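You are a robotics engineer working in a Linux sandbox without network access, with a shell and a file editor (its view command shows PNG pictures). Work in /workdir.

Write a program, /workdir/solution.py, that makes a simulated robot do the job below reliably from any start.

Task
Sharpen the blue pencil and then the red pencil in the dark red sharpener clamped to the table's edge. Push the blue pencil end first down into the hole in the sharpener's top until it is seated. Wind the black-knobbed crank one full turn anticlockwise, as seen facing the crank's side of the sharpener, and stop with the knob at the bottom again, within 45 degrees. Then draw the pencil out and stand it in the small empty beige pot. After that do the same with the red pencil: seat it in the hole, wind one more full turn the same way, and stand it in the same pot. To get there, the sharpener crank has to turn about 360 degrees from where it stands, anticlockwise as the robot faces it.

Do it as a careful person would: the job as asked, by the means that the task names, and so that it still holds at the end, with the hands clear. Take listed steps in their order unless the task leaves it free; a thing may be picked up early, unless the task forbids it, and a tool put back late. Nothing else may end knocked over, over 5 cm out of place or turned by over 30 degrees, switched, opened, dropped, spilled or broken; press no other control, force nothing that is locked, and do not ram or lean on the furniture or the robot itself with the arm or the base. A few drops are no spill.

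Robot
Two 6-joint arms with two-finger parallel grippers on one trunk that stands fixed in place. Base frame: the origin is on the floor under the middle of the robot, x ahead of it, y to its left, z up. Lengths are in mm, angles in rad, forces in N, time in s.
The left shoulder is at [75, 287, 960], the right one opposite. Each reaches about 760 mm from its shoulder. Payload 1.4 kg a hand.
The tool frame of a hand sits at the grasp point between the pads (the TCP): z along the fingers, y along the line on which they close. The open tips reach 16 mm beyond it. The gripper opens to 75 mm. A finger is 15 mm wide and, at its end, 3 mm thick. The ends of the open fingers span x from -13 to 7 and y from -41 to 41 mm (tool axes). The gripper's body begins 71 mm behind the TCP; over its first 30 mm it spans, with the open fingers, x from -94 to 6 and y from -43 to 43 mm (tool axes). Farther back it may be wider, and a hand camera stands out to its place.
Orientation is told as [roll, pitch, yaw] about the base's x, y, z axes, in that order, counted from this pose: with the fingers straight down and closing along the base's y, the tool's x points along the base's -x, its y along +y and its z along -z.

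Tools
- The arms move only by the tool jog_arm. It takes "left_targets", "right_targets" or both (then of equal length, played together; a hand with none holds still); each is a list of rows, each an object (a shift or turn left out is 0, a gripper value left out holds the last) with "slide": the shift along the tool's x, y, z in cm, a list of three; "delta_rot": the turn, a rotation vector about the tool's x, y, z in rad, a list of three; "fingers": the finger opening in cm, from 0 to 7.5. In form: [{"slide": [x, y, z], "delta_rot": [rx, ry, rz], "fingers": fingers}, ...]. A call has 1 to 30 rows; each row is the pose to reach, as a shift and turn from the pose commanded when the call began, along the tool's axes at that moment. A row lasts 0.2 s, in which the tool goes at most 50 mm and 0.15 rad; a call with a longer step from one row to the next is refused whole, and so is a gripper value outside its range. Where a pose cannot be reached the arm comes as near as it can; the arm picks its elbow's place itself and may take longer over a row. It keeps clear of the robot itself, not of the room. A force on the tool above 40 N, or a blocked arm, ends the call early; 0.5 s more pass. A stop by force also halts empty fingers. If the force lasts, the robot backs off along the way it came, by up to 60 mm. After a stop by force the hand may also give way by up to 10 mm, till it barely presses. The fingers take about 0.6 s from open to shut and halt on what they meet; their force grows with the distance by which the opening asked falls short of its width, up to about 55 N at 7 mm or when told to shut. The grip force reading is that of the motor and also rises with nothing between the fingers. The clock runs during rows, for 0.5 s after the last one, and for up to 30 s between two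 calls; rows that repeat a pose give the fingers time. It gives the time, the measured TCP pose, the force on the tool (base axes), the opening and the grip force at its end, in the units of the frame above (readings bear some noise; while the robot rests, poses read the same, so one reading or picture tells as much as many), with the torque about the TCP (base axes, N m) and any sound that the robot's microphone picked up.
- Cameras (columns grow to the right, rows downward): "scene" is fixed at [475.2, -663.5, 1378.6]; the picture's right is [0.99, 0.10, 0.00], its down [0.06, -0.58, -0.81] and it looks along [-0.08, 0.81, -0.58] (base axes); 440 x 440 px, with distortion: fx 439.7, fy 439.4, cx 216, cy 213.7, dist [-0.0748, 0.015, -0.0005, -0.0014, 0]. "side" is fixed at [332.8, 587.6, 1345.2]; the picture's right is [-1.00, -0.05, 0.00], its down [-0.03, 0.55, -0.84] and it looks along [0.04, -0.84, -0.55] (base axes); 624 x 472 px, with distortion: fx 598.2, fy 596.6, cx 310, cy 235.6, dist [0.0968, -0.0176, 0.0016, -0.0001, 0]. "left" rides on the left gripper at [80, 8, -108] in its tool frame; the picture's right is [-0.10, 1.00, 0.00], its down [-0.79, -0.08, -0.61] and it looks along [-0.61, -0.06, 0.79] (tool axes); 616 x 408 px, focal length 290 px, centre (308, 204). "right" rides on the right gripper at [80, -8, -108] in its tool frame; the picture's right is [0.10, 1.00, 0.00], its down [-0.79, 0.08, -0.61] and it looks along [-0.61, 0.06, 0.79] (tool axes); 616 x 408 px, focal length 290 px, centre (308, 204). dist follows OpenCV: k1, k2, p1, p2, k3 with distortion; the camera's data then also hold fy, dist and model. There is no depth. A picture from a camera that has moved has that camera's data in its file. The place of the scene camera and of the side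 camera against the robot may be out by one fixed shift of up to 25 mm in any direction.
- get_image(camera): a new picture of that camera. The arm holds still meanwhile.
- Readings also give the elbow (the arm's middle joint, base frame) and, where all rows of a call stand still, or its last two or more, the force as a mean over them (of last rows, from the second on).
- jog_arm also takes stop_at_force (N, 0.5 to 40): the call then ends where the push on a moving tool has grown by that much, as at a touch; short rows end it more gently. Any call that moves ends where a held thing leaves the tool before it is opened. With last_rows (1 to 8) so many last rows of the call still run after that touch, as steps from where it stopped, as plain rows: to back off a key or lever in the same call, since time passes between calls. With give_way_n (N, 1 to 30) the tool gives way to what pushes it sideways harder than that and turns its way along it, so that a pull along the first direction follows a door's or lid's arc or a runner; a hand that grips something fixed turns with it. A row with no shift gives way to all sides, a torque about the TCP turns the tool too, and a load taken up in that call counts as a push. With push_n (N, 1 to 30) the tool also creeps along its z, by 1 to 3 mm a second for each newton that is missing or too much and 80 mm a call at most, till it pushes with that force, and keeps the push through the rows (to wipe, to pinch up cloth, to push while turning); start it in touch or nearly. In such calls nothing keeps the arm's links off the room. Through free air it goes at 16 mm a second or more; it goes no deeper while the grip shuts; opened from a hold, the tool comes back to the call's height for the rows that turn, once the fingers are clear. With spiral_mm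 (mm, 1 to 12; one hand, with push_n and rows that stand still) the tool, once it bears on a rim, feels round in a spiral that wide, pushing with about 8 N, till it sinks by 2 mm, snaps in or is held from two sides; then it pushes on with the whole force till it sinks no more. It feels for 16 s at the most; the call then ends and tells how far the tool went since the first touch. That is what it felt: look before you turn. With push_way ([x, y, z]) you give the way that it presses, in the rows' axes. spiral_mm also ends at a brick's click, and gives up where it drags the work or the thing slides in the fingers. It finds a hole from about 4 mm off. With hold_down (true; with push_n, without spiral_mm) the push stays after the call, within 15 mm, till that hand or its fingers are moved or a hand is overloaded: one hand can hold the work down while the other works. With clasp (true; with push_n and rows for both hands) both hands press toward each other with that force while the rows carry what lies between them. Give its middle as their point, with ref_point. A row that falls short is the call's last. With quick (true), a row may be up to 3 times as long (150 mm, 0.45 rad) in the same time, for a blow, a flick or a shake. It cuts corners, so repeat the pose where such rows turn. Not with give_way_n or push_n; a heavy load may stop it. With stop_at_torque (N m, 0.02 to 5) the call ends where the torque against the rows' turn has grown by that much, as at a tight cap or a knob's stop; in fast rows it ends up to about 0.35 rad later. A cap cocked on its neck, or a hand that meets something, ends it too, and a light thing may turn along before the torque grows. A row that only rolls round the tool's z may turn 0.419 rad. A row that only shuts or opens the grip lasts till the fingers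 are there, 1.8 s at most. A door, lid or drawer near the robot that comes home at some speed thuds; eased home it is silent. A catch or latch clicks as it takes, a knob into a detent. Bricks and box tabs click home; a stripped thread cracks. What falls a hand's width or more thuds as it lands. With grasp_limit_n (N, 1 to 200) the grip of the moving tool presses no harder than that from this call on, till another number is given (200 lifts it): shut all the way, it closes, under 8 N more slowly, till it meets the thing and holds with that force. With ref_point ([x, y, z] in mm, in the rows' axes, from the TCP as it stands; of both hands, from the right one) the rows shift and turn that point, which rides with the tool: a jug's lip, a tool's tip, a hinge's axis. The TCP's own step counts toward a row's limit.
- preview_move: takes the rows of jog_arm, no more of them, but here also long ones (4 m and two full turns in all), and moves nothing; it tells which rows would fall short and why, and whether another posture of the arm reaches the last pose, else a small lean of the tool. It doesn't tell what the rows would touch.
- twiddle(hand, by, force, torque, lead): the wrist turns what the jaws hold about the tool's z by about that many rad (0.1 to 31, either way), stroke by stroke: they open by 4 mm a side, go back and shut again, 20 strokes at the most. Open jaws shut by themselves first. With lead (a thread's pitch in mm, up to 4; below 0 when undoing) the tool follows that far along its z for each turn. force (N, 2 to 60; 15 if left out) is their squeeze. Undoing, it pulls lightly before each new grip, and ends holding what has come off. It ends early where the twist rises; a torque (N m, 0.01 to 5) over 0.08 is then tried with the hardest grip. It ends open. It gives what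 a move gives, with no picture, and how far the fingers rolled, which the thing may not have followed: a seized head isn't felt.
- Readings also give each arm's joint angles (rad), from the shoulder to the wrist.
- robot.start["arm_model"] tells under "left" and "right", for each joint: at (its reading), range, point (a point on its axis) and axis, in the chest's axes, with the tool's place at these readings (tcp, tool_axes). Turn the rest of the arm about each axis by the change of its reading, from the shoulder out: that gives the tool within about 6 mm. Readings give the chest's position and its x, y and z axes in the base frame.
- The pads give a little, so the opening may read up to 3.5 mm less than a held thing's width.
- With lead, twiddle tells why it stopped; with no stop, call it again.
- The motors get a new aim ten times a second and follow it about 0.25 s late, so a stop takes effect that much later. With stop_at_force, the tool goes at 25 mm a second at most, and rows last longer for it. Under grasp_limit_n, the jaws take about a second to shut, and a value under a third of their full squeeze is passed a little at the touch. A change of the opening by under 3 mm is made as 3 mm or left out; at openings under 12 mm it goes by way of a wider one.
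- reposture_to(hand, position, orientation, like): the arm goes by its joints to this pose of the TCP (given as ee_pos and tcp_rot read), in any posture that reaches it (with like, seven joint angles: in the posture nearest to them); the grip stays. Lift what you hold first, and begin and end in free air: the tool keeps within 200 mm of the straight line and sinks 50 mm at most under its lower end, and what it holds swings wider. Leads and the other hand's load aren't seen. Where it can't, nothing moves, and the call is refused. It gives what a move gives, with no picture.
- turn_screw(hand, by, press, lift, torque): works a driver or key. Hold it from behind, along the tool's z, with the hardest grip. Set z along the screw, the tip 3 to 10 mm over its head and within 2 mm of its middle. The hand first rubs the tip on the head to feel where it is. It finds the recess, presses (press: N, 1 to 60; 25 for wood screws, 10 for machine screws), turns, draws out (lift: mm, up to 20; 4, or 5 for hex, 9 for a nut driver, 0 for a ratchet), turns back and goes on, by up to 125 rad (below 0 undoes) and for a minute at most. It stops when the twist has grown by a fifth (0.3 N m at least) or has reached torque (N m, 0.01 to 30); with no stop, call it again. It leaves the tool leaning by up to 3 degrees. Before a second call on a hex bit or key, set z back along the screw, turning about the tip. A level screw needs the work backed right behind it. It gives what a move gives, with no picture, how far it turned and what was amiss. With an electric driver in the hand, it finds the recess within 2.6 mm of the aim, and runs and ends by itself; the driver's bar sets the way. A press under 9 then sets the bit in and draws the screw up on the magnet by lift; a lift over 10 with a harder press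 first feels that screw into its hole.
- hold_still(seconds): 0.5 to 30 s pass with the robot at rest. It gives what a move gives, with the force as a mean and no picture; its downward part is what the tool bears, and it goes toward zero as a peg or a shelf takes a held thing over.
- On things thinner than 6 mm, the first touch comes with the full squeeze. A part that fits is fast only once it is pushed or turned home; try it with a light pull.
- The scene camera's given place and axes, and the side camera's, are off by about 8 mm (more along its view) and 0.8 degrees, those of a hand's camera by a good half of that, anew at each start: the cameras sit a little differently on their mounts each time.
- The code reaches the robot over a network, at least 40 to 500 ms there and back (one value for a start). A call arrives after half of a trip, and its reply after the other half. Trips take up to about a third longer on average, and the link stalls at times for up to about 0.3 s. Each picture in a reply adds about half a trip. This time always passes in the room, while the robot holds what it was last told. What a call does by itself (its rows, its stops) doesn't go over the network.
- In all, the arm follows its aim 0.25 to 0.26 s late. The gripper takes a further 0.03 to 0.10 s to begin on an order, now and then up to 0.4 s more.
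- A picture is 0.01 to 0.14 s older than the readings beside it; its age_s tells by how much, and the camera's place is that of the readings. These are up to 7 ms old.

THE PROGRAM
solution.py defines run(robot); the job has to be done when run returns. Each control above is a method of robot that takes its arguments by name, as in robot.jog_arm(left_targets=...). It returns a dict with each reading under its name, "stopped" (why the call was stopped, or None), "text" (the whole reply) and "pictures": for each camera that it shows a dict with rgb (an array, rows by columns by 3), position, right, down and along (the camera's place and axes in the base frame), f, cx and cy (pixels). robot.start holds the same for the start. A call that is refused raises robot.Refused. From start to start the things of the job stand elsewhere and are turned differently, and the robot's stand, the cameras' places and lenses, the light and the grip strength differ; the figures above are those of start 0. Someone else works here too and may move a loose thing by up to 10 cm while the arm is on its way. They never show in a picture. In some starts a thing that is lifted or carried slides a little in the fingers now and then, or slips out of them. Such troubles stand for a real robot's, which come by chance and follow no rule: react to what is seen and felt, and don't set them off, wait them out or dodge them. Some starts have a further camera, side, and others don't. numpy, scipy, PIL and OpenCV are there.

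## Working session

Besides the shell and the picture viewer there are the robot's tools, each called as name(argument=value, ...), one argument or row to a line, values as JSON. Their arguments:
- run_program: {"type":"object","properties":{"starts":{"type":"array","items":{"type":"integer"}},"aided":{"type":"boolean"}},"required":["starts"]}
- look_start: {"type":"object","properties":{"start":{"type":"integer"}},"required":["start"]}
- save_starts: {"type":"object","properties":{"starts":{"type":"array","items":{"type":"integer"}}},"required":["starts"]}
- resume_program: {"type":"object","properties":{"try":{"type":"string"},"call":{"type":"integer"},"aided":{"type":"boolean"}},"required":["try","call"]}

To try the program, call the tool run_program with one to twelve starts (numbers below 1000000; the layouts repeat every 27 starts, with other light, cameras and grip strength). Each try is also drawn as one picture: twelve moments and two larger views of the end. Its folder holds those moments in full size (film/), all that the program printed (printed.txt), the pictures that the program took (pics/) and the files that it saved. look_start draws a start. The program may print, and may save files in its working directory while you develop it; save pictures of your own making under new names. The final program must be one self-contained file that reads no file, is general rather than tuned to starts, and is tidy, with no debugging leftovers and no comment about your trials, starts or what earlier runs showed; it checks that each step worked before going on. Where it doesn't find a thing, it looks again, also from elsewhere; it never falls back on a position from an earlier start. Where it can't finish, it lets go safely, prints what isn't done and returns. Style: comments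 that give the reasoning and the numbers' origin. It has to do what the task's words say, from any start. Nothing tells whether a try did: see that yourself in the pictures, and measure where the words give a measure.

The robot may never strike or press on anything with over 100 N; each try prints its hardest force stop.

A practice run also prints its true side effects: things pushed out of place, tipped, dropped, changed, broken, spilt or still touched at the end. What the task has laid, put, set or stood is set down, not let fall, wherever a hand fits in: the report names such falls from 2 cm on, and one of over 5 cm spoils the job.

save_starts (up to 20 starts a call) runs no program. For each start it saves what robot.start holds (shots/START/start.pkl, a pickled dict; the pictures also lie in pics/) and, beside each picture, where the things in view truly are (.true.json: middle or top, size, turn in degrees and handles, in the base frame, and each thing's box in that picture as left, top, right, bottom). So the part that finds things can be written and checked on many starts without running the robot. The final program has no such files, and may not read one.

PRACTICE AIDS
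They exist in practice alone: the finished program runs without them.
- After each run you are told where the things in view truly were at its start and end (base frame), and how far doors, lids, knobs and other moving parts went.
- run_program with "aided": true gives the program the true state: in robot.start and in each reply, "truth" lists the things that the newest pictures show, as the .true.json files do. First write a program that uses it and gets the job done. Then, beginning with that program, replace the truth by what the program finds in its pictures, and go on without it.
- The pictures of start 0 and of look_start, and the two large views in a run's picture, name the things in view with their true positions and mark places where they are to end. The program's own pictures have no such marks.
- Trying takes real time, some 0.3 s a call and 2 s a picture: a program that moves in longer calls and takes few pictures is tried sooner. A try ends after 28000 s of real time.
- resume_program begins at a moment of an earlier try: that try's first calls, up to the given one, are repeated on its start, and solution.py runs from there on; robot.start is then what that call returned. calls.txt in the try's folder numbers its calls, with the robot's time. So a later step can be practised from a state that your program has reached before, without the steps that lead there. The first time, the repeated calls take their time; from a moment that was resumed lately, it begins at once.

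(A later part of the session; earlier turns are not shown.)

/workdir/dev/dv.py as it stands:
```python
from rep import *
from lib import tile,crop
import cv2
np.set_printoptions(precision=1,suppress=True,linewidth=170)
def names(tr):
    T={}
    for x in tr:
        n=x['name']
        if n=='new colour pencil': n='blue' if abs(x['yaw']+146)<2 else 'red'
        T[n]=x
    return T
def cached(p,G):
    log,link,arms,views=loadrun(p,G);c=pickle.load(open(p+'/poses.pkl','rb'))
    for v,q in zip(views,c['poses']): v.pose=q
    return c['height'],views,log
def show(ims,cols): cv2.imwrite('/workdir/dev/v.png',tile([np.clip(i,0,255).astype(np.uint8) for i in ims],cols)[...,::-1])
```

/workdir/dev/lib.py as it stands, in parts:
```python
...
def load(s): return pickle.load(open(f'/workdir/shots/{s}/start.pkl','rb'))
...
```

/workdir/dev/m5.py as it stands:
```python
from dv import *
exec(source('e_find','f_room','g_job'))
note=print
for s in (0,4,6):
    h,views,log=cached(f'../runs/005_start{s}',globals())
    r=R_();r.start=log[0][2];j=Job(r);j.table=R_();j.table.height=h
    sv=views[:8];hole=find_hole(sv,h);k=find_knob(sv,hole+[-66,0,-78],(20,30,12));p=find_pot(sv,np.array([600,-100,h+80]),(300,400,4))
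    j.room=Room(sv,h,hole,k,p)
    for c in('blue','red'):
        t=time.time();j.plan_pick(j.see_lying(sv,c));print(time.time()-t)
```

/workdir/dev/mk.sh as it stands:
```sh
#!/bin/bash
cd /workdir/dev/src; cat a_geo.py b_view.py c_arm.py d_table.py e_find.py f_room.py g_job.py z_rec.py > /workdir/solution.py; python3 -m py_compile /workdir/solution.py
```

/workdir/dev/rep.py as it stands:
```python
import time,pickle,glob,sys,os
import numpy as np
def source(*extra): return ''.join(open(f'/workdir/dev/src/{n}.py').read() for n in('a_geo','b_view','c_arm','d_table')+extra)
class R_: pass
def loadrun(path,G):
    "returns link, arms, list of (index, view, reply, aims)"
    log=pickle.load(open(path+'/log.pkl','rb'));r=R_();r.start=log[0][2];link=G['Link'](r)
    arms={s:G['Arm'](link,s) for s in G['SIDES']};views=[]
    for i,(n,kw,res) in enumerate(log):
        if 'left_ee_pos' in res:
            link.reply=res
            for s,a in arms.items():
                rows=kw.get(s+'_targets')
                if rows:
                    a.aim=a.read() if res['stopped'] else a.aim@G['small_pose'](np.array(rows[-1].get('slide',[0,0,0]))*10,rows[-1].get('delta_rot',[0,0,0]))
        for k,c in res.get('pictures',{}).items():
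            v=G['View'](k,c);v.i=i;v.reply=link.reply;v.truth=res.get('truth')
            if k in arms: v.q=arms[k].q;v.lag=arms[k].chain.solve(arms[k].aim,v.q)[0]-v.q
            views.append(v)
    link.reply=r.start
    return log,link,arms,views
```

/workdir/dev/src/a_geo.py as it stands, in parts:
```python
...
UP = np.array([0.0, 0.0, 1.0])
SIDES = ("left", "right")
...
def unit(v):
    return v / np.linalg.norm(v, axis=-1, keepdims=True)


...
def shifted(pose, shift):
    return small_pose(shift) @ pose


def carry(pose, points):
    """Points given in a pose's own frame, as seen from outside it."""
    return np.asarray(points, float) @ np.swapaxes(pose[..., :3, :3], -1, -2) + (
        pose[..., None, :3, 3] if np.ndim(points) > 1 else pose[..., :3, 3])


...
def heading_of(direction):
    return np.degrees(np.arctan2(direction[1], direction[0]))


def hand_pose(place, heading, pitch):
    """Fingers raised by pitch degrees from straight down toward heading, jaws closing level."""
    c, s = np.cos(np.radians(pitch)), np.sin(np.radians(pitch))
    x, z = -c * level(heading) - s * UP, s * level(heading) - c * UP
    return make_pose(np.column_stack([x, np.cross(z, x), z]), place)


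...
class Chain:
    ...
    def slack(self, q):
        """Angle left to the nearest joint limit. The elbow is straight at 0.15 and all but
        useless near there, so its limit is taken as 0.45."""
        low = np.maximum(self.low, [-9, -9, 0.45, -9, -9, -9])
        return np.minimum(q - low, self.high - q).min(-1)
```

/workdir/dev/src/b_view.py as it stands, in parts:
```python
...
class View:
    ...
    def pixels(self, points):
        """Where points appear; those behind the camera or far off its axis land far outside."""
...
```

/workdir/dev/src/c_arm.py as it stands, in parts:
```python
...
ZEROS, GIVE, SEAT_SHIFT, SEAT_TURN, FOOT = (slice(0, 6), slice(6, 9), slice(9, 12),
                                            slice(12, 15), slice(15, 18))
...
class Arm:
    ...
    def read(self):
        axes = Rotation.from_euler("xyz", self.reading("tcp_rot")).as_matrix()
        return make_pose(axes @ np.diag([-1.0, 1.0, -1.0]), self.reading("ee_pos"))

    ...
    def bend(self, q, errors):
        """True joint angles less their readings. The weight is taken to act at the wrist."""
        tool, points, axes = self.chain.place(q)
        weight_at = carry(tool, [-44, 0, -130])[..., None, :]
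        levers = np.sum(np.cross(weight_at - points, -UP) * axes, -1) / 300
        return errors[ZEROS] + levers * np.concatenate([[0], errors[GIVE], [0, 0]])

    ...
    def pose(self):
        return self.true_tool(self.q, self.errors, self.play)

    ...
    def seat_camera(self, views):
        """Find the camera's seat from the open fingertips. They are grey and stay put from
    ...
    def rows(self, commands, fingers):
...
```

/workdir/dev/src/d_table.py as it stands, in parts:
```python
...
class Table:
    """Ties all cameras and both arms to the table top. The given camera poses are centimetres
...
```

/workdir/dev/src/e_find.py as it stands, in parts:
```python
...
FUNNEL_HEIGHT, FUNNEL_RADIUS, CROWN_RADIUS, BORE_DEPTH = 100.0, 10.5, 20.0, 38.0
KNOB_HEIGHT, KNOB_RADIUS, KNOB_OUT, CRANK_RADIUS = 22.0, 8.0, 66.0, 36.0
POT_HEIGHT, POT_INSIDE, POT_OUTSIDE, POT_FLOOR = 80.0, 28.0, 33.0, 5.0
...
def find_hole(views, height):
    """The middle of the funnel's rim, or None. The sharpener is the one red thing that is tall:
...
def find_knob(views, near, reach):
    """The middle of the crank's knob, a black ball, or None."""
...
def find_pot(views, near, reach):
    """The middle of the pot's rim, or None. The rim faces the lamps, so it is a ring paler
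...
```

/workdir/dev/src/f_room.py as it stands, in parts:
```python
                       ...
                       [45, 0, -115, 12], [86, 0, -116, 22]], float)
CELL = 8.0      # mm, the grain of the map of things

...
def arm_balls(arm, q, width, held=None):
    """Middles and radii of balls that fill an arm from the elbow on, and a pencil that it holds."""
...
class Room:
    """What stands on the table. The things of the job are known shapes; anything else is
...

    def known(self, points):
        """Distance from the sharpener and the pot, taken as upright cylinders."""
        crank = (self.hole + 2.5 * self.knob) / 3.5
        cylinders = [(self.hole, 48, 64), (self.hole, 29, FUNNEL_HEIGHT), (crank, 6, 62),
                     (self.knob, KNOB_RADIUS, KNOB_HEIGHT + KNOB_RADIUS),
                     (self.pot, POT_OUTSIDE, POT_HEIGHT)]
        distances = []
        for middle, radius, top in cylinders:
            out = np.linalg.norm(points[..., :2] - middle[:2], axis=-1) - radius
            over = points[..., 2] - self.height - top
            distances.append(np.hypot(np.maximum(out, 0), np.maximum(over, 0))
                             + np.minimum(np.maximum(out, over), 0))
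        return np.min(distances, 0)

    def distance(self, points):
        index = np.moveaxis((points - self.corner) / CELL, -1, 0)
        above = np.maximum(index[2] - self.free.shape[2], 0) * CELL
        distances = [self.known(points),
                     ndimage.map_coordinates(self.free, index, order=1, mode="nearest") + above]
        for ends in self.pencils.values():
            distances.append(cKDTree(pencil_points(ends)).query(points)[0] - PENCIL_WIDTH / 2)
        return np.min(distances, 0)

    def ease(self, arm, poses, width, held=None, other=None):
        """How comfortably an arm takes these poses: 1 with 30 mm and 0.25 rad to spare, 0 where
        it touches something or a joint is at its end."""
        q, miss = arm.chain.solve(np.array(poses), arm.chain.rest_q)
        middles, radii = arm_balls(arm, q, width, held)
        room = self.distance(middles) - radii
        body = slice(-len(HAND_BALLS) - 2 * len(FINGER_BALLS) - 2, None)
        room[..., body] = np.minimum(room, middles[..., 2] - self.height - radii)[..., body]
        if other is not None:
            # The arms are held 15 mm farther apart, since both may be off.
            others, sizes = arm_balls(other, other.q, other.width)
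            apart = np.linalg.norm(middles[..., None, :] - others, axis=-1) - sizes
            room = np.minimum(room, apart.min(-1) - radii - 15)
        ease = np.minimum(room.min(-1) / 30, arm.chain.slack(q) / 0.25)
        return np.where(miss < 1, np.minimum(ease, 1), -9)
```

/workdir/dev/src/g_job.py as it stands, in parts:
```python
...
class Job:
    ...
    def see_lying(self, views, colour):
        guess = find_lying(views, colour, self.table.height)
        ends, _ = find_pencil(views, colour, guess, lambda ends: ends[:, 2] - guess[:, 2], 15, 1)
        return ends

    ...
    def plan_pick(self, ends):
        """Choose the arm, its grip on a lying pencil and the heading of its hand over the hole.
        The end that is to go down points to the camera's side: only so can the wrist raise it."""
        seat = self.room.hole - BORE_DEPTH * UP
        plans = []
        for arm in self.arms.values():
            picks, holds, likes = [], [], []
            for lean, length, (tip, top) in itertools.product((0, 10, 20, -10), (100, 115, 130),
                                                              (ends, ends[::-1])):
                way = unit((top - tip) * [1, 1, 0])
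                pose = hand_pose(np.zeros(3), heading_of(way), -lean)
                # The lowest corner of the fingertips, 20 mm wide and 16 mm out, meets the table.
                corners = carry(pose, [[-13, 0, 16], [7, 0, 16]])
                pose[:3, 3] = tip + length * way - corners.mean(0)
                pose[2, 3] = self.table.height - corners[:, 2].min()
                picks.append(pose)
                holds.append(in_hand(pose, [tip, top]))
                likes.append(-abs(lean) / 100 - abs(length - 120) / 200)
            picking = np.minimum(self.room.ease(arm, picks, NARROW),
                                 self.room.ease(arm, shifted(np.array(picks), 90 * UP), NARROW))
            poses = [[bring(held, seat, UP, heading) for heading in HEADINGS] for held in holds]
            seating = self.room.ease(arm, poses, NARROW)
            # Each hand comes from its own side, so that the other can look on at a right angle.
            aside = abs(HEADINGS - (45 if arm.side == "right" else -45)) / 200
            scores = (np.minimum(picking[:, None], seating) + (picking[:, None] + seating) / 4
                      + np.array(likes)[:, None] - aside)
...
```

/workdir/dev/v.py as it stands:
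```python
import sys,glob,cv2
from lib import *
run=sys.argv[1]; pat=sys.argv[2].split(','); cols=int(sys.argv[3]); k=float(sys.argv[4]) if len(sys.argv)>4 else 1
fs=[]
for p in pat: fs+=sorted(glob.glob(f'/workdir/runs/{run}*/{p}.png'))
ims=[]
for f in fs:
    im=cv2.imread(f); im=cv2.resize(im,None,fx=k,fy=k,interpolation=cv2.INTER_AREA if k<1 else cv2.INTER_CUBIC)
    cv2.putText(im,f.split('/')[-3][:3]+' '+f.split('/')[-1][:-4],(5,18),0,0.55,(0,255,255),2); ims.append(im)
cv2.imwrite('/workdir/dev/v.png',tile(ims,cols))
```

```bash
cd /workdir/dev; sed -i 's/(0, 10, 20, -10), (100, 115, 130),/(0, 10, 20, -10), (70, 85, 100, 115, 130),/; s/abs(length - 120) \/ 200/abs(length - 105) \/ 200/; s/^NARROW = 28.0 .*/NARROW = 24.0       # mm: an opening that takes a pencil with 8 mm to spare on either side/' src/g_job.py; sed -i 's/arm.chain.slack(q) \/ 0.25/arm.chain.slack(q) \/ 0.2/; s/30 mm and 0.25 rad/30 mm and 0.2 rad/' src/f_room.py; sed -i 's/^note=print/note=lambda *a:print(*[np.round(x,2) if not isinstance(x,str) else x for x in a])/' m5.py; python3 m5.py | grep plan; ./mk.sh
```

```text
plan left -0.56 -0.37 1.0 [119.2   0.   60.4 -45.2   0.    0.4] -50.0
plan right 0.3 0.16 1.0 [127.    0.   12.4 -48.    0.   12.5] 40.0
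plan left -6.83 -5.62 1.0 [ 97.    0.   12.6 -78.    0.   12.8] -50.0
plan right 1.45 1.0 1.0 [ 97.    0.   12.6 -78.    0.   12.8] 40.0
plan left 0.2 0.08 1.0 [ 95.8  -0.   31.6 -76.5   0.    1.2] -50.0
plan right -0.11 0.03 0.03 [ 95.2   0.   -3.1 -77.2   0.   27.2] 40.0
plan left 1.3 0.98 1.0 [112.   -0.   12.4 -63.    0.   12.4] -70.0
plan right 1.45 1.0 1.0 [ 97.    0.   12.4 -78.    0.   12.4] 50.0
plan left 0.14 0.04 0.97 [ 97.    0.   12.4 -78.   -0.   12.5] -70.0
plan right 0.08 0.06 1.0 [125.3   0.   36.8 -47.    0.    6.4] 40.0
plan left 0.75 1.0 0.68 [  67.     0.    12.3 -108.     0.    12.3] -80.0
plan right 1.45 1.0 1.0 [ 97.    0.   12.3 -78.    0.   12.3] 40.0
```

run_program(
  starts=[0],
  aided=true,
)

```text
start 0: the program ran to its end; ended at 111 s after 53 calls; force stops 0; side effects: new pencil on the floor; picture: runs/006_start0/film.png
truly, at the start (base frame, mm): new colour pencil middle [449.0, -34.0, 753.0], turned -146.0 degrees; sharpener hole top [530.0, 25.0, 812.0], turned 180.0 degrees; sharpener crank middle [474.0, 25.0, 780.0], turned to 0.0 degrees (shut -7200.0, open 7200.0); brush pot middle [675.0, -122.0, 790.0], turned -64.0 degrees; new colour pencil middle [394.0, -133.0, 753.0], turned -59.0 degrees; ink pad lid middle [400.0, -300.0, 760.0], turned to 180.0 degrees (shut 0.0, open 180.0); shavings drawer middle [530.0, 19.0, 763.0], slid to 0.0 (shut 0.0, open 50.0); ink pad middle [475.0, -300.0, 756.0], turned 180.0 degrees; glue pump middle [620.0, -294.0, 916.0], slid to -0.0 (shut 0.0, open 13.0)
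truly, at the end (base frame, mm): sharpener hole top [530.0, 25.0, 812.0], turned 180.0 degrees; sharpener crank middle [474.0, 25.0, 780.0], turned to 0.0 degrees (shut -7200.0, open 7200.0); brush pot middle [675.0, -122.0, 790.0], turned -64.0 degrees; new colour pencil middle [394.0, -133.0, 753.0], turned -59.0 degrees; shavings drawer middle [530.0, 19.0, 763.0], slid to 0.0 (shut 0.0, open 50.0); glue pump middle [620.0, -294.0, 916.0], slid to -0.0 (shut 0.0, open 13.0); glue pump bottle middle [620.0, -280.0, 817.0], turned 0.0 degrees
truly, parts that move: sharpener crank turns from -7200 (shut) to 7200 (open) degrees: 0 at the start, 0 to 0 on the way, 0 at the end; ink pad lid turns from 0 (shut) to 180 (open) degrees: 180 at the start, 180 to 180 on the way, 180 at the end; shavings drawer slides from 0 (shut) to 50 (open) mm: 0 at the start, 0 to 0 on the way, 0 at the end; glue pump slides from 0 (shut) to 13 (open) mm: -0 at the start, -0 to -0 on the way, -0 at the end; dryer switch slides from 0 (shut) to 9 (open) mm: 0 at the start, 0 to 0 on the way, 0 at the end
^^^^^^
  File "solution.py", line 1086, in seat
    self.see_standing(colour, self.look(watcher.side, *self.fixed))
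    ~~~~~~~~~~~~~~~~~^^^^^^^^^^^^^^^^^^^^^^^^^^^^^^^^^^^^^^^^^^^^^^
  File "solution.py", line 1097, in see_standing
    note("standing", (ends - guess).ravel(), find_pencil.info)
                      ~~~~~^~~~~~~
TypeError: unsupported operand type(s) for -: 'NoneType' and 'float'
```

```bash
cd /workdir/dev; cut -c1-260 ../runs/006_start0/notes.txt | head -50; python3 v.py 006_start0 "pics/0[12345]*" 5 0.6
```

```text
8 survey 748.2 [536.2 25.2 847.9] [-65.5 0.0 -77.0] [681.0 -121.8 828.2]
8 plan left -0.58 -0.39 1.00 [119.2 0.0 60.4 -45.2 -0.0 0.4] -50.0
8 plan right 0.40 0.16 1.00 [97.0 0.0 12.4 -78.0 0.0 12.5] 40.0
8 travel left [2.0]
9 travel right [2.0]
11 relook 90 [-0.1 -1.5 -0.0 0.3 -1.5 -0.0] [29.5 1.5] [-5.7 7.8 -7.5 -0.0 0.0 -0.0]
13 relook 20 [0.1 0.5 0.0 -0.2 0.5 0.0] [25.5 -0.5] [-2.8 5.4 -45.0 -0.0 0.0 -0.0]
14 low [-0.5 -0.2 -3.4 0.0 0.0 -0.0] [-3.1 -1.7 1.1]
15 pushed None [-0.4 0.3 -0.9 0.0 0.0 -0.0] [-1.8 -1.9 5.2] clock: 48.1
left_ee_pos: [357.3, 258.7, 1021.3]
left_tcp_rot: [-0.042, -0.257, -0.735]
left_wrist_force: [1.5, 0.2, 0.5]
left_mean force: [1.51, -0.47
16 grip 6.5 54.4 [0.2 3.5 -0.7 -0.0 0.0 -0.0]
17 lifted 6.5 [-1.3 -0.4 37.9 0.0 0.0 -0.0]
17 travel right [-7.5 -6.5 -4.2 -3.8 -17.2 -3.8 -3.8]
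19 watch left -20.0 -30.0 1.00
19 travel left [2.0]
21 watch left -70.0 -70.0 1.00
21 travel left [2.0]
25 held [3.1 -2.0 -21.0 6.1 -1.5 12.9] [[-2.5 -3.5] {0:[0.0 -0.2] 1:[-0.1 0.5] 2:[-0.1 0.1]}] tip-hole [-16.2 -30.6 -11.8]
25    est-truth [0.1 -0.3 -0.6] tilt 166 z [838.0 1010.0]
32 held [-2.5 4.4 -10.9 2.0 2.8 7.6] [[0.5 -64.5] {0:[-0.1 0.5] 1:[0.1 0.5]}] tip-hole [-10.4 -3.9 23.0]
32    est-truth [0.2 -1.9 0.0] tilt 173 z [873.0 1048.0]
39 held [-0.6 -1.3 -0.1 -0.3 0.3 0.8] [[0.5 -25.5] {0:[-0.0 0.3] 1:[0.0 0.6]}] tip-hole [-2.8 -4.9 15.1]
39    est-truth [-0.3 -1.2 -0.5] tilt 176 z [866.0 1041.0]
42 down 8 None [-0.5 -2.7 13.8] [-2.3 -1.4 2.9] lag [5.1 10.4 -39.3]
43 down 20 None [0.1 -2.7 12.0] [-2.4 -2.5 2.7] lag [11.2 16.9 -69.5]
44 down 32 None [1.5 -1.9 8.7] [-2.9 -2.2 3.8] lag [20.4 26.8 -106.9]
45 down 38 None [2.1 -1.5 8.1] [-3.0 -0.6 2.3] lag [31.8 39.1 -149.2]
46 down 43 None [2.1 -1.2 4.4] [-3.3 -2.2 2.6] lag [46.4 54.3 -191.2]
47 down 48 None [2.9 -0.8 2.5] [-1.7 -1.3 1.9] lag [62.6 71.6 -235.0]
48    est-truth [-0.0 -0.8 -1.2] tilt 176 z [853.0 1028.0]
53 Traceback (most recent call last):
  File "solution.py", line 1183, in run
    try: _run(REC)
         ~~~~^^^^^
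  File "solution.py", line 1139, in run
    job.seat(arm, "blue", heading)
    ~~~~~~~~^^^^^^^^^^^^^^^^^^^^^^
  File "solution.py", line 1086, in seat
    self.see_standing(colour, self.look(watcher.side, *self.fixed))
    ~~~~~~~~~~~~~~~~~^^^^^^^^^^^^^^^^^^^^^^^^^^^^^^^^^^^^^^^^^^^^^^
  File "solution.py", line 1097, in see_standing
    note("standing", (ends - guess).ravel(), find_pencil.info)
                      ~~~~~^~~~~~~
TypeError: unsupported operand type(s) for -: 'NoneType' and 'float'
```

View /workdir/dev/v.png

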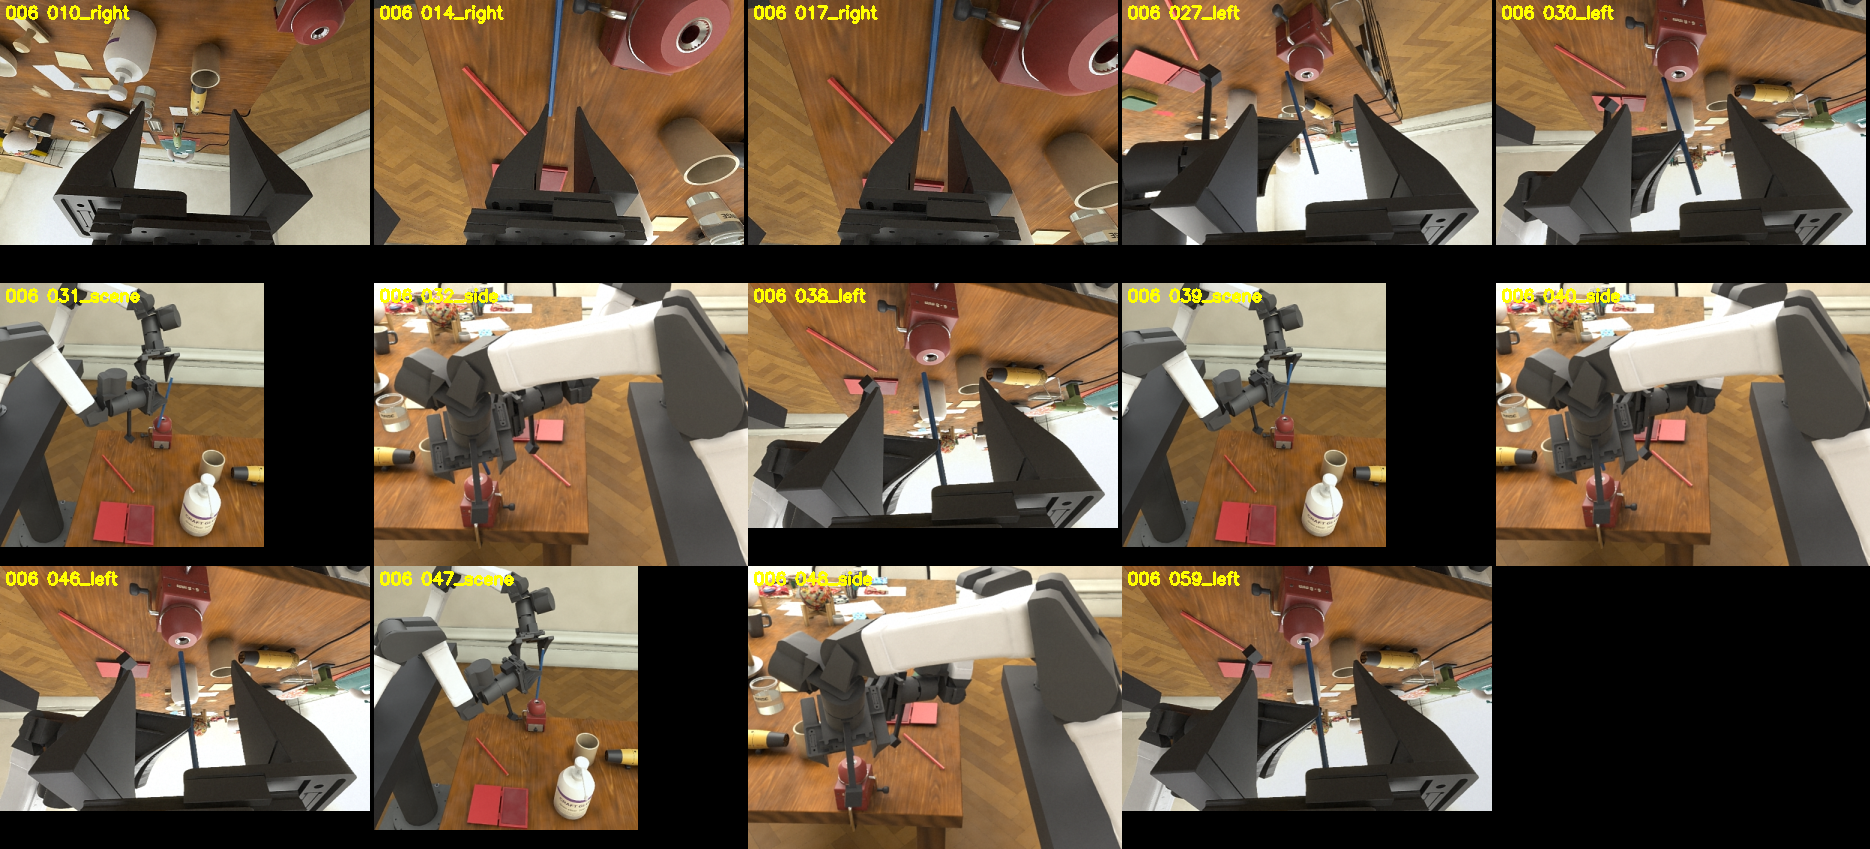

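```bash
cd /workdir/dev; cat > lg.py <<'EOF'
import sys,pickle,glob,numpy as np
np.set_printoptions(precision=2,suppress=True,linewidth=200)
log=pickle.load(open(glob.glob(f'/workdir/runs/{sys.argv[1]}')[0]+'/log.pkl','rb'));a,b=int(sys.argv[2]),int(sys.argv[3])
for i,(n,kw,r) in list(enumerate(log))[a:b+1]:
    if n=='get_image': continue
    s='left' if 'left_targets' in kw or kw.get('hand')=='left' else 'right';rows=kw.get(s+'_targets',[{}])
    extra=[l for l in r['text'].split('\n') if not l.startswith(('left_','right_','clock','chest'))]
    print(i,s[0],'t%.1f'%r.get('clock',0),len(rows),np.round(np.array(rows[-1].get('slide',[0]))*10,1),np.array(rows[-1].get('delta_rot',[0])),{k:v for k,v in kw.items() if 'targets' not in k} or '','->',np.array(r.get(s+'_ee_pos')),np.array(r.get(s+'_joint angles',[0]*7))[[0,1,3,4,5,6]],'F',np.array(r.get(s+'_wrist_force')),r.get(s+'_grip_width'),' '.join(extra)[:300])
EOF
python3 lg.py 006_start0 9 43; python3 -c "
import pickle
l=pickle.load(open('/workdir/runs/006_start0/log.pkl','rb'));print(l[0][2]['arm_model']['right']['range'])"
```

```text
9 l t32.9 6 [  73.3 -106.7  -56.1] [-0.16  0.17 -0.55]  -> [ 357.6  258.5 1021.3] [ 0.12  0.08  1.56  1.31  1.39 -0.6 ] F [ 0.4  0.1 -0.2] 74.9 left joints allow a turn about the tool's z of: [1.396, -2.793]
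10 r t36.7 14 [120.6  96.  120.8] [0.34 0.42 1.39]  -> [461.5 -50.6 863.1] [0.47 0.75 1.26 1.12 1.56 2.05] F [1.4 0.3 2.1] 23.8 right joints allow a turn about the tool's z of: [0.0, -4.189]
12 r t41.3 7 [ 2.3 -8.6 77. ] [ 0.02 -0.01 -0.  ]  -> [458.6 -49.5 830.5] [0.47 0.79 1.33 1.02 1.56 2.05] F [ 0.6 -1.2  2.1] 23.8 right hand out of reach, approached as far as the arm can: row 4 (row 4: joint 6 at its end (1 is at the shoulder); short by 12.0 mm and 0.017 rad) right joints allow a turn about the tool's z of: [0.0, -4.189]
14 r t45.7 6 [ 2.1 -5.6 60.5] [ 0.01 -0.    0.  ]  -> [452.8 -47.1 769.4] [0.48 0.89 1.41 0.85 1.55 2.05] F [-3.1 -1.7  1.1] 23.8 right joints allow a turn about the tool's z of: [0.0, -4.189]
15 r t48.1 8 [-0.  0.  0.] [-0. -0. -0.] {'push_n': 3} -> [453.3 -47.  766.9] [0.48 0.89 1.41 0.85 1.55 2.05] F [-1.8 -1.9  5.2] 23.8 right joints allow a turn about the tool's z of: [0.0, -4.189]
16 r t49.4 1 [0. 0. 0.] [-0.  0. -0.]  -> [456.4 -46.2 766.8] [0.48 0.89 1.41 0.83 1.55 2.06] F [0.  0.  5.4] 6.5 right joints allow a turn about the tool's z of: [0.0, -4.189]
17 r t50.9 4 [  0.8  -1.2 -38.7] [-0.01 -0.    0.01]  -> [452.6 -47.9 768.1] [0.48 0.89 1.41 0.85 1.55 2.06] F [-1.4 -0.9 -1.2] 6.5 right hand out of reach, approached as far as the arm can: row 3 (row 3: joint 6 at its end (1 is at the shoulder); short by 10.0 mm and 0.017 rad) right joints allow a turn about the tool's z of: [0.0, -4.189]
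18 r t57.9 30 [  -6.8   20.7 -180.2] [-1.37 -0.57 -1.85]  -> [476.4 -58.4 954.7] [ 0.44  0.18  2.24 -0.5   1.32  0.01] F [-0.9  0.1  3.2] 6.5 right joints allow a turn about the tool's z of: [1.92, -2.094]
19 r t59.6 4 [-12.3  29.3  76.2] [-0.04 -0.32 -0.02]  -> [518.3   0.5 935.9] [ 0.53  0.53  2.18 -1.1   1.42  0.07] F [-3.2 -4.5  2. ] 6.0 right joints allow a turn about the tool's z of: [1.92, -2.094]
20 l t61.9 7 [-132.1  -79.9   94.5] [-0.1  -0.34 -0.23]  -> [411.3  96.2 969.7] [0.52 0.14 1.78 0.62 1.55 0.04] F [ 1.9 -0.2  2.2] 74.9 left joints allow a turn about the tool's z of: [2.094, -2.094]
22 l t66.4 7 [-43.9  62.   51.7] [0.4  0.01 0.56]  -> [496.8 120.6 946.5] [ 0.28  0.55  1.29  0.91  1.08 -0.78] F [ 3.1 -1.2  1.8] 74.9 left joints allow a turn about the tool's z of: [1.222, -2.967]
26 r t72.5 8 [-31.4  15.7   7.8] [-0.04 -0.22 -0.  ]  -> [526.    3.3 943.3] [ 0.54  0.63  2.17 -1.34  1.45  0.07] F [-2.6 -7.6  2.7] 5.8 right joints allow a turn about the tool's z of: [1.745, -1.571]
27 r t74.8 7 [-24.   18.1   4.2] [-0.06 -0.07  0.02]  -> [503.8  38.9 986.7] [ 0.58  0.62  2.15 -1.47  1.38  0.15] F [ 2.6  2.2 -4.9] 5.8 right joints allow a turn about the tool's z of: [1.222, -1.047]
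28 r t77.1 7 [ 13.4 -26.1 -10.2] [ 0.08  0.07 -0.04]  -> [516.3  22.1 977.7] [ 0.56  0.61  2.16 -1.42  1.41  0.12] F [ 2.7  3.  -3.4] 5.8 right joints allow a turn about the tool's z of: [1.745, -1.745]
29 r t78.7 3 [ 8.  -4.7 -4.4] [ 0.02  0.03 -0.  ]  -> [517.8  16.7 971.1] [ 0.55  0.61  2.17 -1.4   1.42  0.11] F [ 2.3  1.3 -1.7] 5.8 right joints allow a turn about the tool's z of: [1.92, -1.745]
33 r t83.3 3 [14.3 -3.7 -2.3] [-0.01 -0.1  -0.01]  -> [519.1  14.  965. ] [ 0.55  0.67  2.17 -1.52  1.42  0.11] F [-5.3 -2.1  3.9] 5.8 right hand out of reach, approached as far as the arm can: row 3 (row 3: joint 4 at its end (1 is at the shoulder); short by 6.0 mm and 0.052 rad) right joints allow a turn about the tool's z of: [0.524, -0.524]
34 r t84.4 2 [ 8.7 -0.2 -0.8] [-0.01 -0.05 -0.  ]  -> [519.1  13.6 964.1] [ 0.55  0.68  2.17 -1.52  1.42  0.11] F [-2.2 -1.2  2.7] 5.8 right hand out of reach, approached as far as the arm can: row 1 (row 1: joint 4 at its end (1 is at the shoulder); short by 4.0 mm and 0.017 rad) right joints allow a turn about the tool's z of: [0.524, -0.524]
35 r t85.5 2 [ 7.9  0.2 -0.3] [-0.01 -0.05 -0.  ]  -> [520.3  14.4 964. ] [ 0.55  0.68  2.16 -1.52  1.42  0.11] F [-3.  -0.8  2.6] 5.8 right hand out of reach, approached as far as the arm can: row 1 (row 1: joint 4 at its end (1 is at the shoulder); short by 4.0 mm and 0.017 rad) right joints allow a turn about the tool's z of: [0.524, -0.524]
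36 r t86.6 2 [ 7.5  0.4 -1.7] [-0.01 -0.05 -0.  ]  -> [520.3  14.5 963. ] [ 0.55  0.68  2.16 -1.52  1.42  0.11] F [-2.6 -1.1  2.7] 5.8 right hand out of reach, approached as far as the arm can: row 1 (row 1: joint 4 at its end (1 is at the shoulder); short by 4.0 mm and 0.017 rad) right joints allow a turn about the tool's z of: [0.698, -0.524]
40 r t91.0 3 [10.7  0.5 -2.8] [-0.01 -0.06  0.01]  -> [521.6  15.4 964.2] [ 0.55  0.69  2.15 -1.52  1.42  0.11] F [-2.3 -1.2  3.4] 5.8 right hand out of reach, approached as far as the arm can: row 1 (row 1: joint 4 at its end (1 is at the shoulder); short by 4.0 mm and 0.017 rad) right joints allow a turn about the tool's z of: [0.698, -0.524]
41 r t92.0 3 [11.5  0.6 -4.7] [-0.01 -0.05  0.01]  -> [522.   15.3 963. ] [ 0.55  0.69  2.15 -1.52  1.42  0.11] F [-3.4 -2.1  2.3] 5.8 right hand out of reach, approached as far as the arm can: row 1 (row 1: joint 4 at its end (1 is at the shoulder); short by 4.0 mm and 0.017 rad) right joints allow a turn about the tool's z of: [0.698, -0.524]
42 r t93.2 5 [21.7  0.2 -7.3] [-0.01 -0.06  0.01]  -> [522.5  16.5 961.7] [ 0.55  0.7   2.15 -1.52  1.42  0.11] F [-2.3 -1.4  2.9] 5.8 right hand out of reach, approached as far as the arm can: row 1 (row 1: joint 4 at its end (1 is at the shoulder); short by 3.0 mm and 0.017 rad) right joints allow a turn about the tool's z of: [0.698, -0.524]
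43 r t94.2 7 [ 31.5  -1.2 -10.9] [-0.01 -0.06  0.01]  -> [523.3  16.7 960. ] [ 0.55  0.7   2.15 -1.52  1.42  0.11] F [-2.4 -2.5  2.7] 5.8 right hand out of reach, approached as far as the arm can: row 1 (row 1: joint 4 at its end (1 is at the shoulder); short by 4.0 mm and 0.017 rad) right joints allow a turn about the tool's z of: [0.698, -0.524]
[[-2.58309, 3.01942], [-1.53589, 2.05949], [0.0, 0.0], [0.03491, 3.05433], [-1.53589, 1.53589], [0.03491, 3.10669], [-2.05949, 2.05949]]
```

```bash
cd /workdir/dev; cat >> dv.py <<'EOF'
def runviews(p,G):
    p=glob.glob('/workdir/runs/'+p)[0]
    log,link,arms,views=loadrun(p,G);c=pickle.load(open(p+'/views.pkl','rb'))
    for v,(i,n,q) in zip(views,c): assert v.name==n; v.pose=q
    return views,log,arms
EOF
cat > m6.py <<'EOF'
from dv import *
exec(source('e_find','f_room'))
views,log,arms=runviews('006_start0',globals())
for s in SIDES: arms[s].seat_camera([v for v in views[:8] if v.name==s])
T=Table(views[:8],arms);A=arms['right']
ims=[]
for v in views:
    if v.i in (23,30,11,24):
        A.link.reply=v.reply;P=A.pose;k=2 if v.name in SIDES else 4
        im=cv2.resize(np.clip((v.rgb/255)**.55*255,0,255).astype(np.uint8),None,fx=k,fy=k,interpolation=cv2.INTER_CUBIC)
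        m,r=arm_balls(A,A.q+A.bend(A.q,A.errors),A.width)
        for c,rr in zip(m,r):
            u=v.pixels(c)*k+.5;d=(c-v.eye)@v.pose[:3,2]
            if d>40: cv2.circle(im,(int(u[0]),int(u[1])),int(rr*v.focal[0]/d*k),(0,255,0),1)
        u=v.pixels(P[:3,3])*k;x0=int(np.clip(u[0]-450,0,im.shape[1]-800));y0=int(np.clip(u[1]-250,0,im.shape[0]-560));ims.append(im[y0:y0+560,x0:x0+800])
show(ims,2)
EOF
python3 m6.py
```

```text
(no output)
```

View /workdir/dev/v.png

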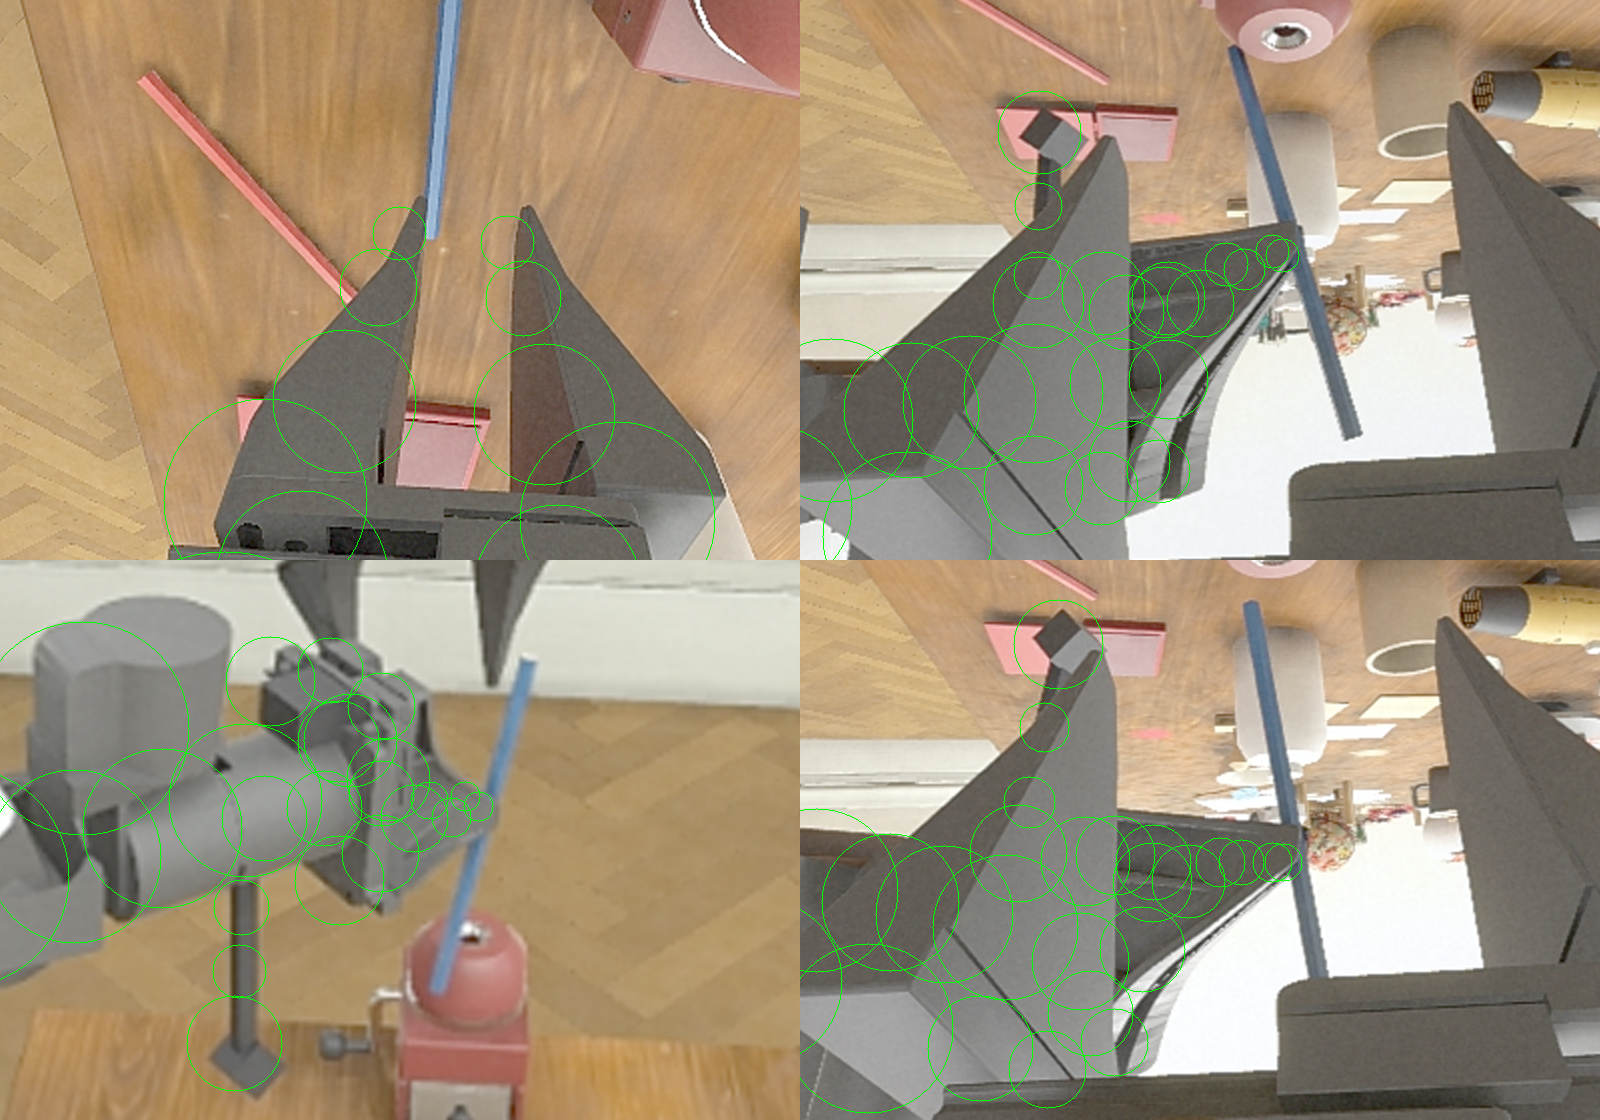

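```bash
cd /workdir/dev; python3 - <<'EOF'
p='/workdir/dev/src/f_room.py';s=open(p).read()
a=s.index("    def known(");b=s.index("    def distance(")
s=s[:a]+'''    def known(self, points):
        """Distance from the sharpener and the pot."""
        inward = unit((self.hole - self.knob) * [1, 1, 0])
        local = (points - self.hole) @ np.column_stack([inward, np.cross(UP, inward)])
        parts = [(local - middle, *rest) for middle, *rest in SHARPENER]
        parts.append(((points - self.pot)[..., :2], (0, 0), POT_OUTSIDE, POT_HEIGHT))
        distances = []
        for offset, half, radius, top in parts:
            out = np.linalg.norm(np.maximum(np.abs(offset) - half, 0), axis=-1) - radius
            over = points[..., 2] - self.height - top
            distances.append(np.hypot(np.maximum(out, 0), np.maximum(over, 0))
                             + np.minimum(np.maximum(out, over), 0))
        return np.min(distances, 0)

'''+s[b:]
s=s.replace('''CELL = 8.0 ''','''# The sharpener as upright rounded blocks (middle, half sides, rounding, height), seen from its
# hole with the crank on the negative first axis: body, dome, crank, knob, drawer knob, clamp.
SHARPENER = [((0, 0), (29, 34), 4, 64), ((0, 0), (0, 0), 28, FUNNEL_HEIGHT), ((-40, 0), (7, 0), 3, 62),
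             ((-60, 0), (6, 0), KNOB_RADIUS, KNOB_HEIGHT + KNOB_RADIUS),
             ((0, -42), (0, 6), 6, 28), ((0, 44), (0, 6), 4, 40)]
CELL = 8.0 ''')
s=s.replace("arm.chain.slack(q) / 0.2)","arm.chain.slack(q - arm.errors[ZEROS]) / 0.2)")
s=s.replace("        ease = np.minimum(room.min(-1) / 30,","        self.dbg = room, arm.chain.slack(q - arm.errors[ZEROS])\n        ease = np.minimum(room.min(-1) / 30,")
open(p,'w').write(s)
EOF
cat > m7.py <<'EOF'
from dv import *
exec(source('e_find','f_room','g_job'))
np.set_printoptions(precision=0,suppress=True,linewidth=200)
h,views,log=cached(f'../runs/005_start0',globals())
r=R_();r.start=log[0][2];j=Job(r);j.table=R_();j.table.height=h
sv=views[:8];hole=find_hole(sv,h);k=find_knob(sv,hole+[-66,0,-78],(20,30,12));p=find_pot(sv,np.array([600,-100,h+80]),(300,400,4))
j.room=Room(sv,h,hole,k,p);ends=j.see_lying(sv,'blue');ends=ends[np.argsort(ends[:,1])];print(ends-hole)
for side,(tip,top) in (('right',ends),('left',ends[::-1])):
  for lean in(-10,0,10,20):
    for length in (70,85,100,115):
        way = unit((top - tip) * [1, 1, 0]);pose = hand_pose(np.zeros(3), heading_of(way), -lean)
        corners = carry(pose, [[-13, 0, 16], [7, 0, 16]]);pose[:3, 3] = tip + length * way - corners.mean(0);pose[2, 3] = h - corners[:, 2].min()
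        e=j.room.ease(j.arms[side],[pose,shifted(pose,90*UP)],24);rm,sl=j.room.dbg
        print(side,lean,length,e*100,'ball',rm.argmin(1),rm.min(1),'slack',sl*100)
EOF
python3 m7.py
```

```text
[[ -76. -147.  -96.]
 [ -88.   28.  -96.]]
right -10 70 [ -4. 100.] ball [0 1] [-1. 55.] slack [72. 45.]
right -10 85 [ -1. 100.] ball [0 1] [-0. 48.] slack [70. 42.]
right -10 100 [  2. 100.] ball [0 1] [ 1. 43.] slack [67. 40.]
right -10 115 [  4. 100.] ball [9 3] [ 1. 40.] slack [64. 36.]
right 0 70 [ -1. 100.] ball [0 9] [-0. 54.] slack [56. 28.]
right 0 85 [  0. 100.] ball [2 1] [ 0. 46.] slack [52. 24.]
right 0 100 [-17.  93.] ball [9 1] [-5. 42.] slack [48. 19.]
right 0 115 [-4. 54.] ball [9 3] [-1. 38.] slack [39. 11.]
right 10 70 [-3. 27.] ball [0 9] [-1. 46.] slack [35.  5.]
right 10 85 [-25. -40.] ball [9 9] [-8. 44.] slack [28. -8.]
right 10 100 [ -19. -900.] ball [9 5] [-6. 43.] slack [ 10. -21.]
right 10 115 [-900. -900.] ball [7 5] [-0. 46.] slack [-21.  -6.]
right 20 70 [-105. -900.] ball [9 9] [-5. 42.] slack [-21. -14.]
right 20 85 [-900. -900.] ball [9 9] [-4. 45.] slack [-12. -10.]
right 20 100 [-900. -900.] ball [3 9] [-2. 50.] slack [-3. -2.]
right 20 115 [-900. -900.] ball [3 9] [-6. 53.] slack [ -7. -26.]
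left -10 70 [  3. 100.] ball [1 0] [ 1. 42.] slack [49. 26.]
left -10 85 [ 0. 24.] ball [1 0] [ 0. 45.] slack [37.  5.]
left -10 100 [  -3. -900.] ball [1 0] [-1. 51.] slack [ 20. -21.]
left -10 115 [ -86. -900.] ball [1 0] [-1. 59.] slack [-17.  -1.]
left 0 70 [ -70. -900.] ball [3 0] [ 1. 45.] slack [-14.  -2.]
left 0 85 [-900. -900.] ball [3 0] [ 4. 49.] slack [-30. -13.]
left 0 100 [-900. -900.] ball [2 0] [-2. 54.] slack [ 2. -6.]
left 0 115 [-900. -900.] ball [2 0] [-3. 56.] slack [ -3. -40.]
left 10 70 [-900. -900.] ball [2 0] [-6. 46.] slack [ -5. -27.]
left 10 85 [-900. -900.] ball [2 0] [-9. 52.] slack [ -9. -30.]
left 10 100 [-900. -900.] ball [2 0] [-7. 56.] slack [-13. -33.]
left 10 115 [-900. -900.] ball [2 0] [-7. 55.] slack [-17. -35.]
left 20 70 [-900. -900.] ball [2 0] [-1. 54.] slack [-16. -35.]
left 20 85 [-900. -900.] ball [2 0] [ 5. 59.] slack [ -5. -36.]
left 20 100 [-900. -900.] ball [2 0] [ 8. 59.] slack [-40. -37.]
left 20 115 [-900. -900.] ball [2 0] [ 1. 59.] slack [-24. -38.]
```

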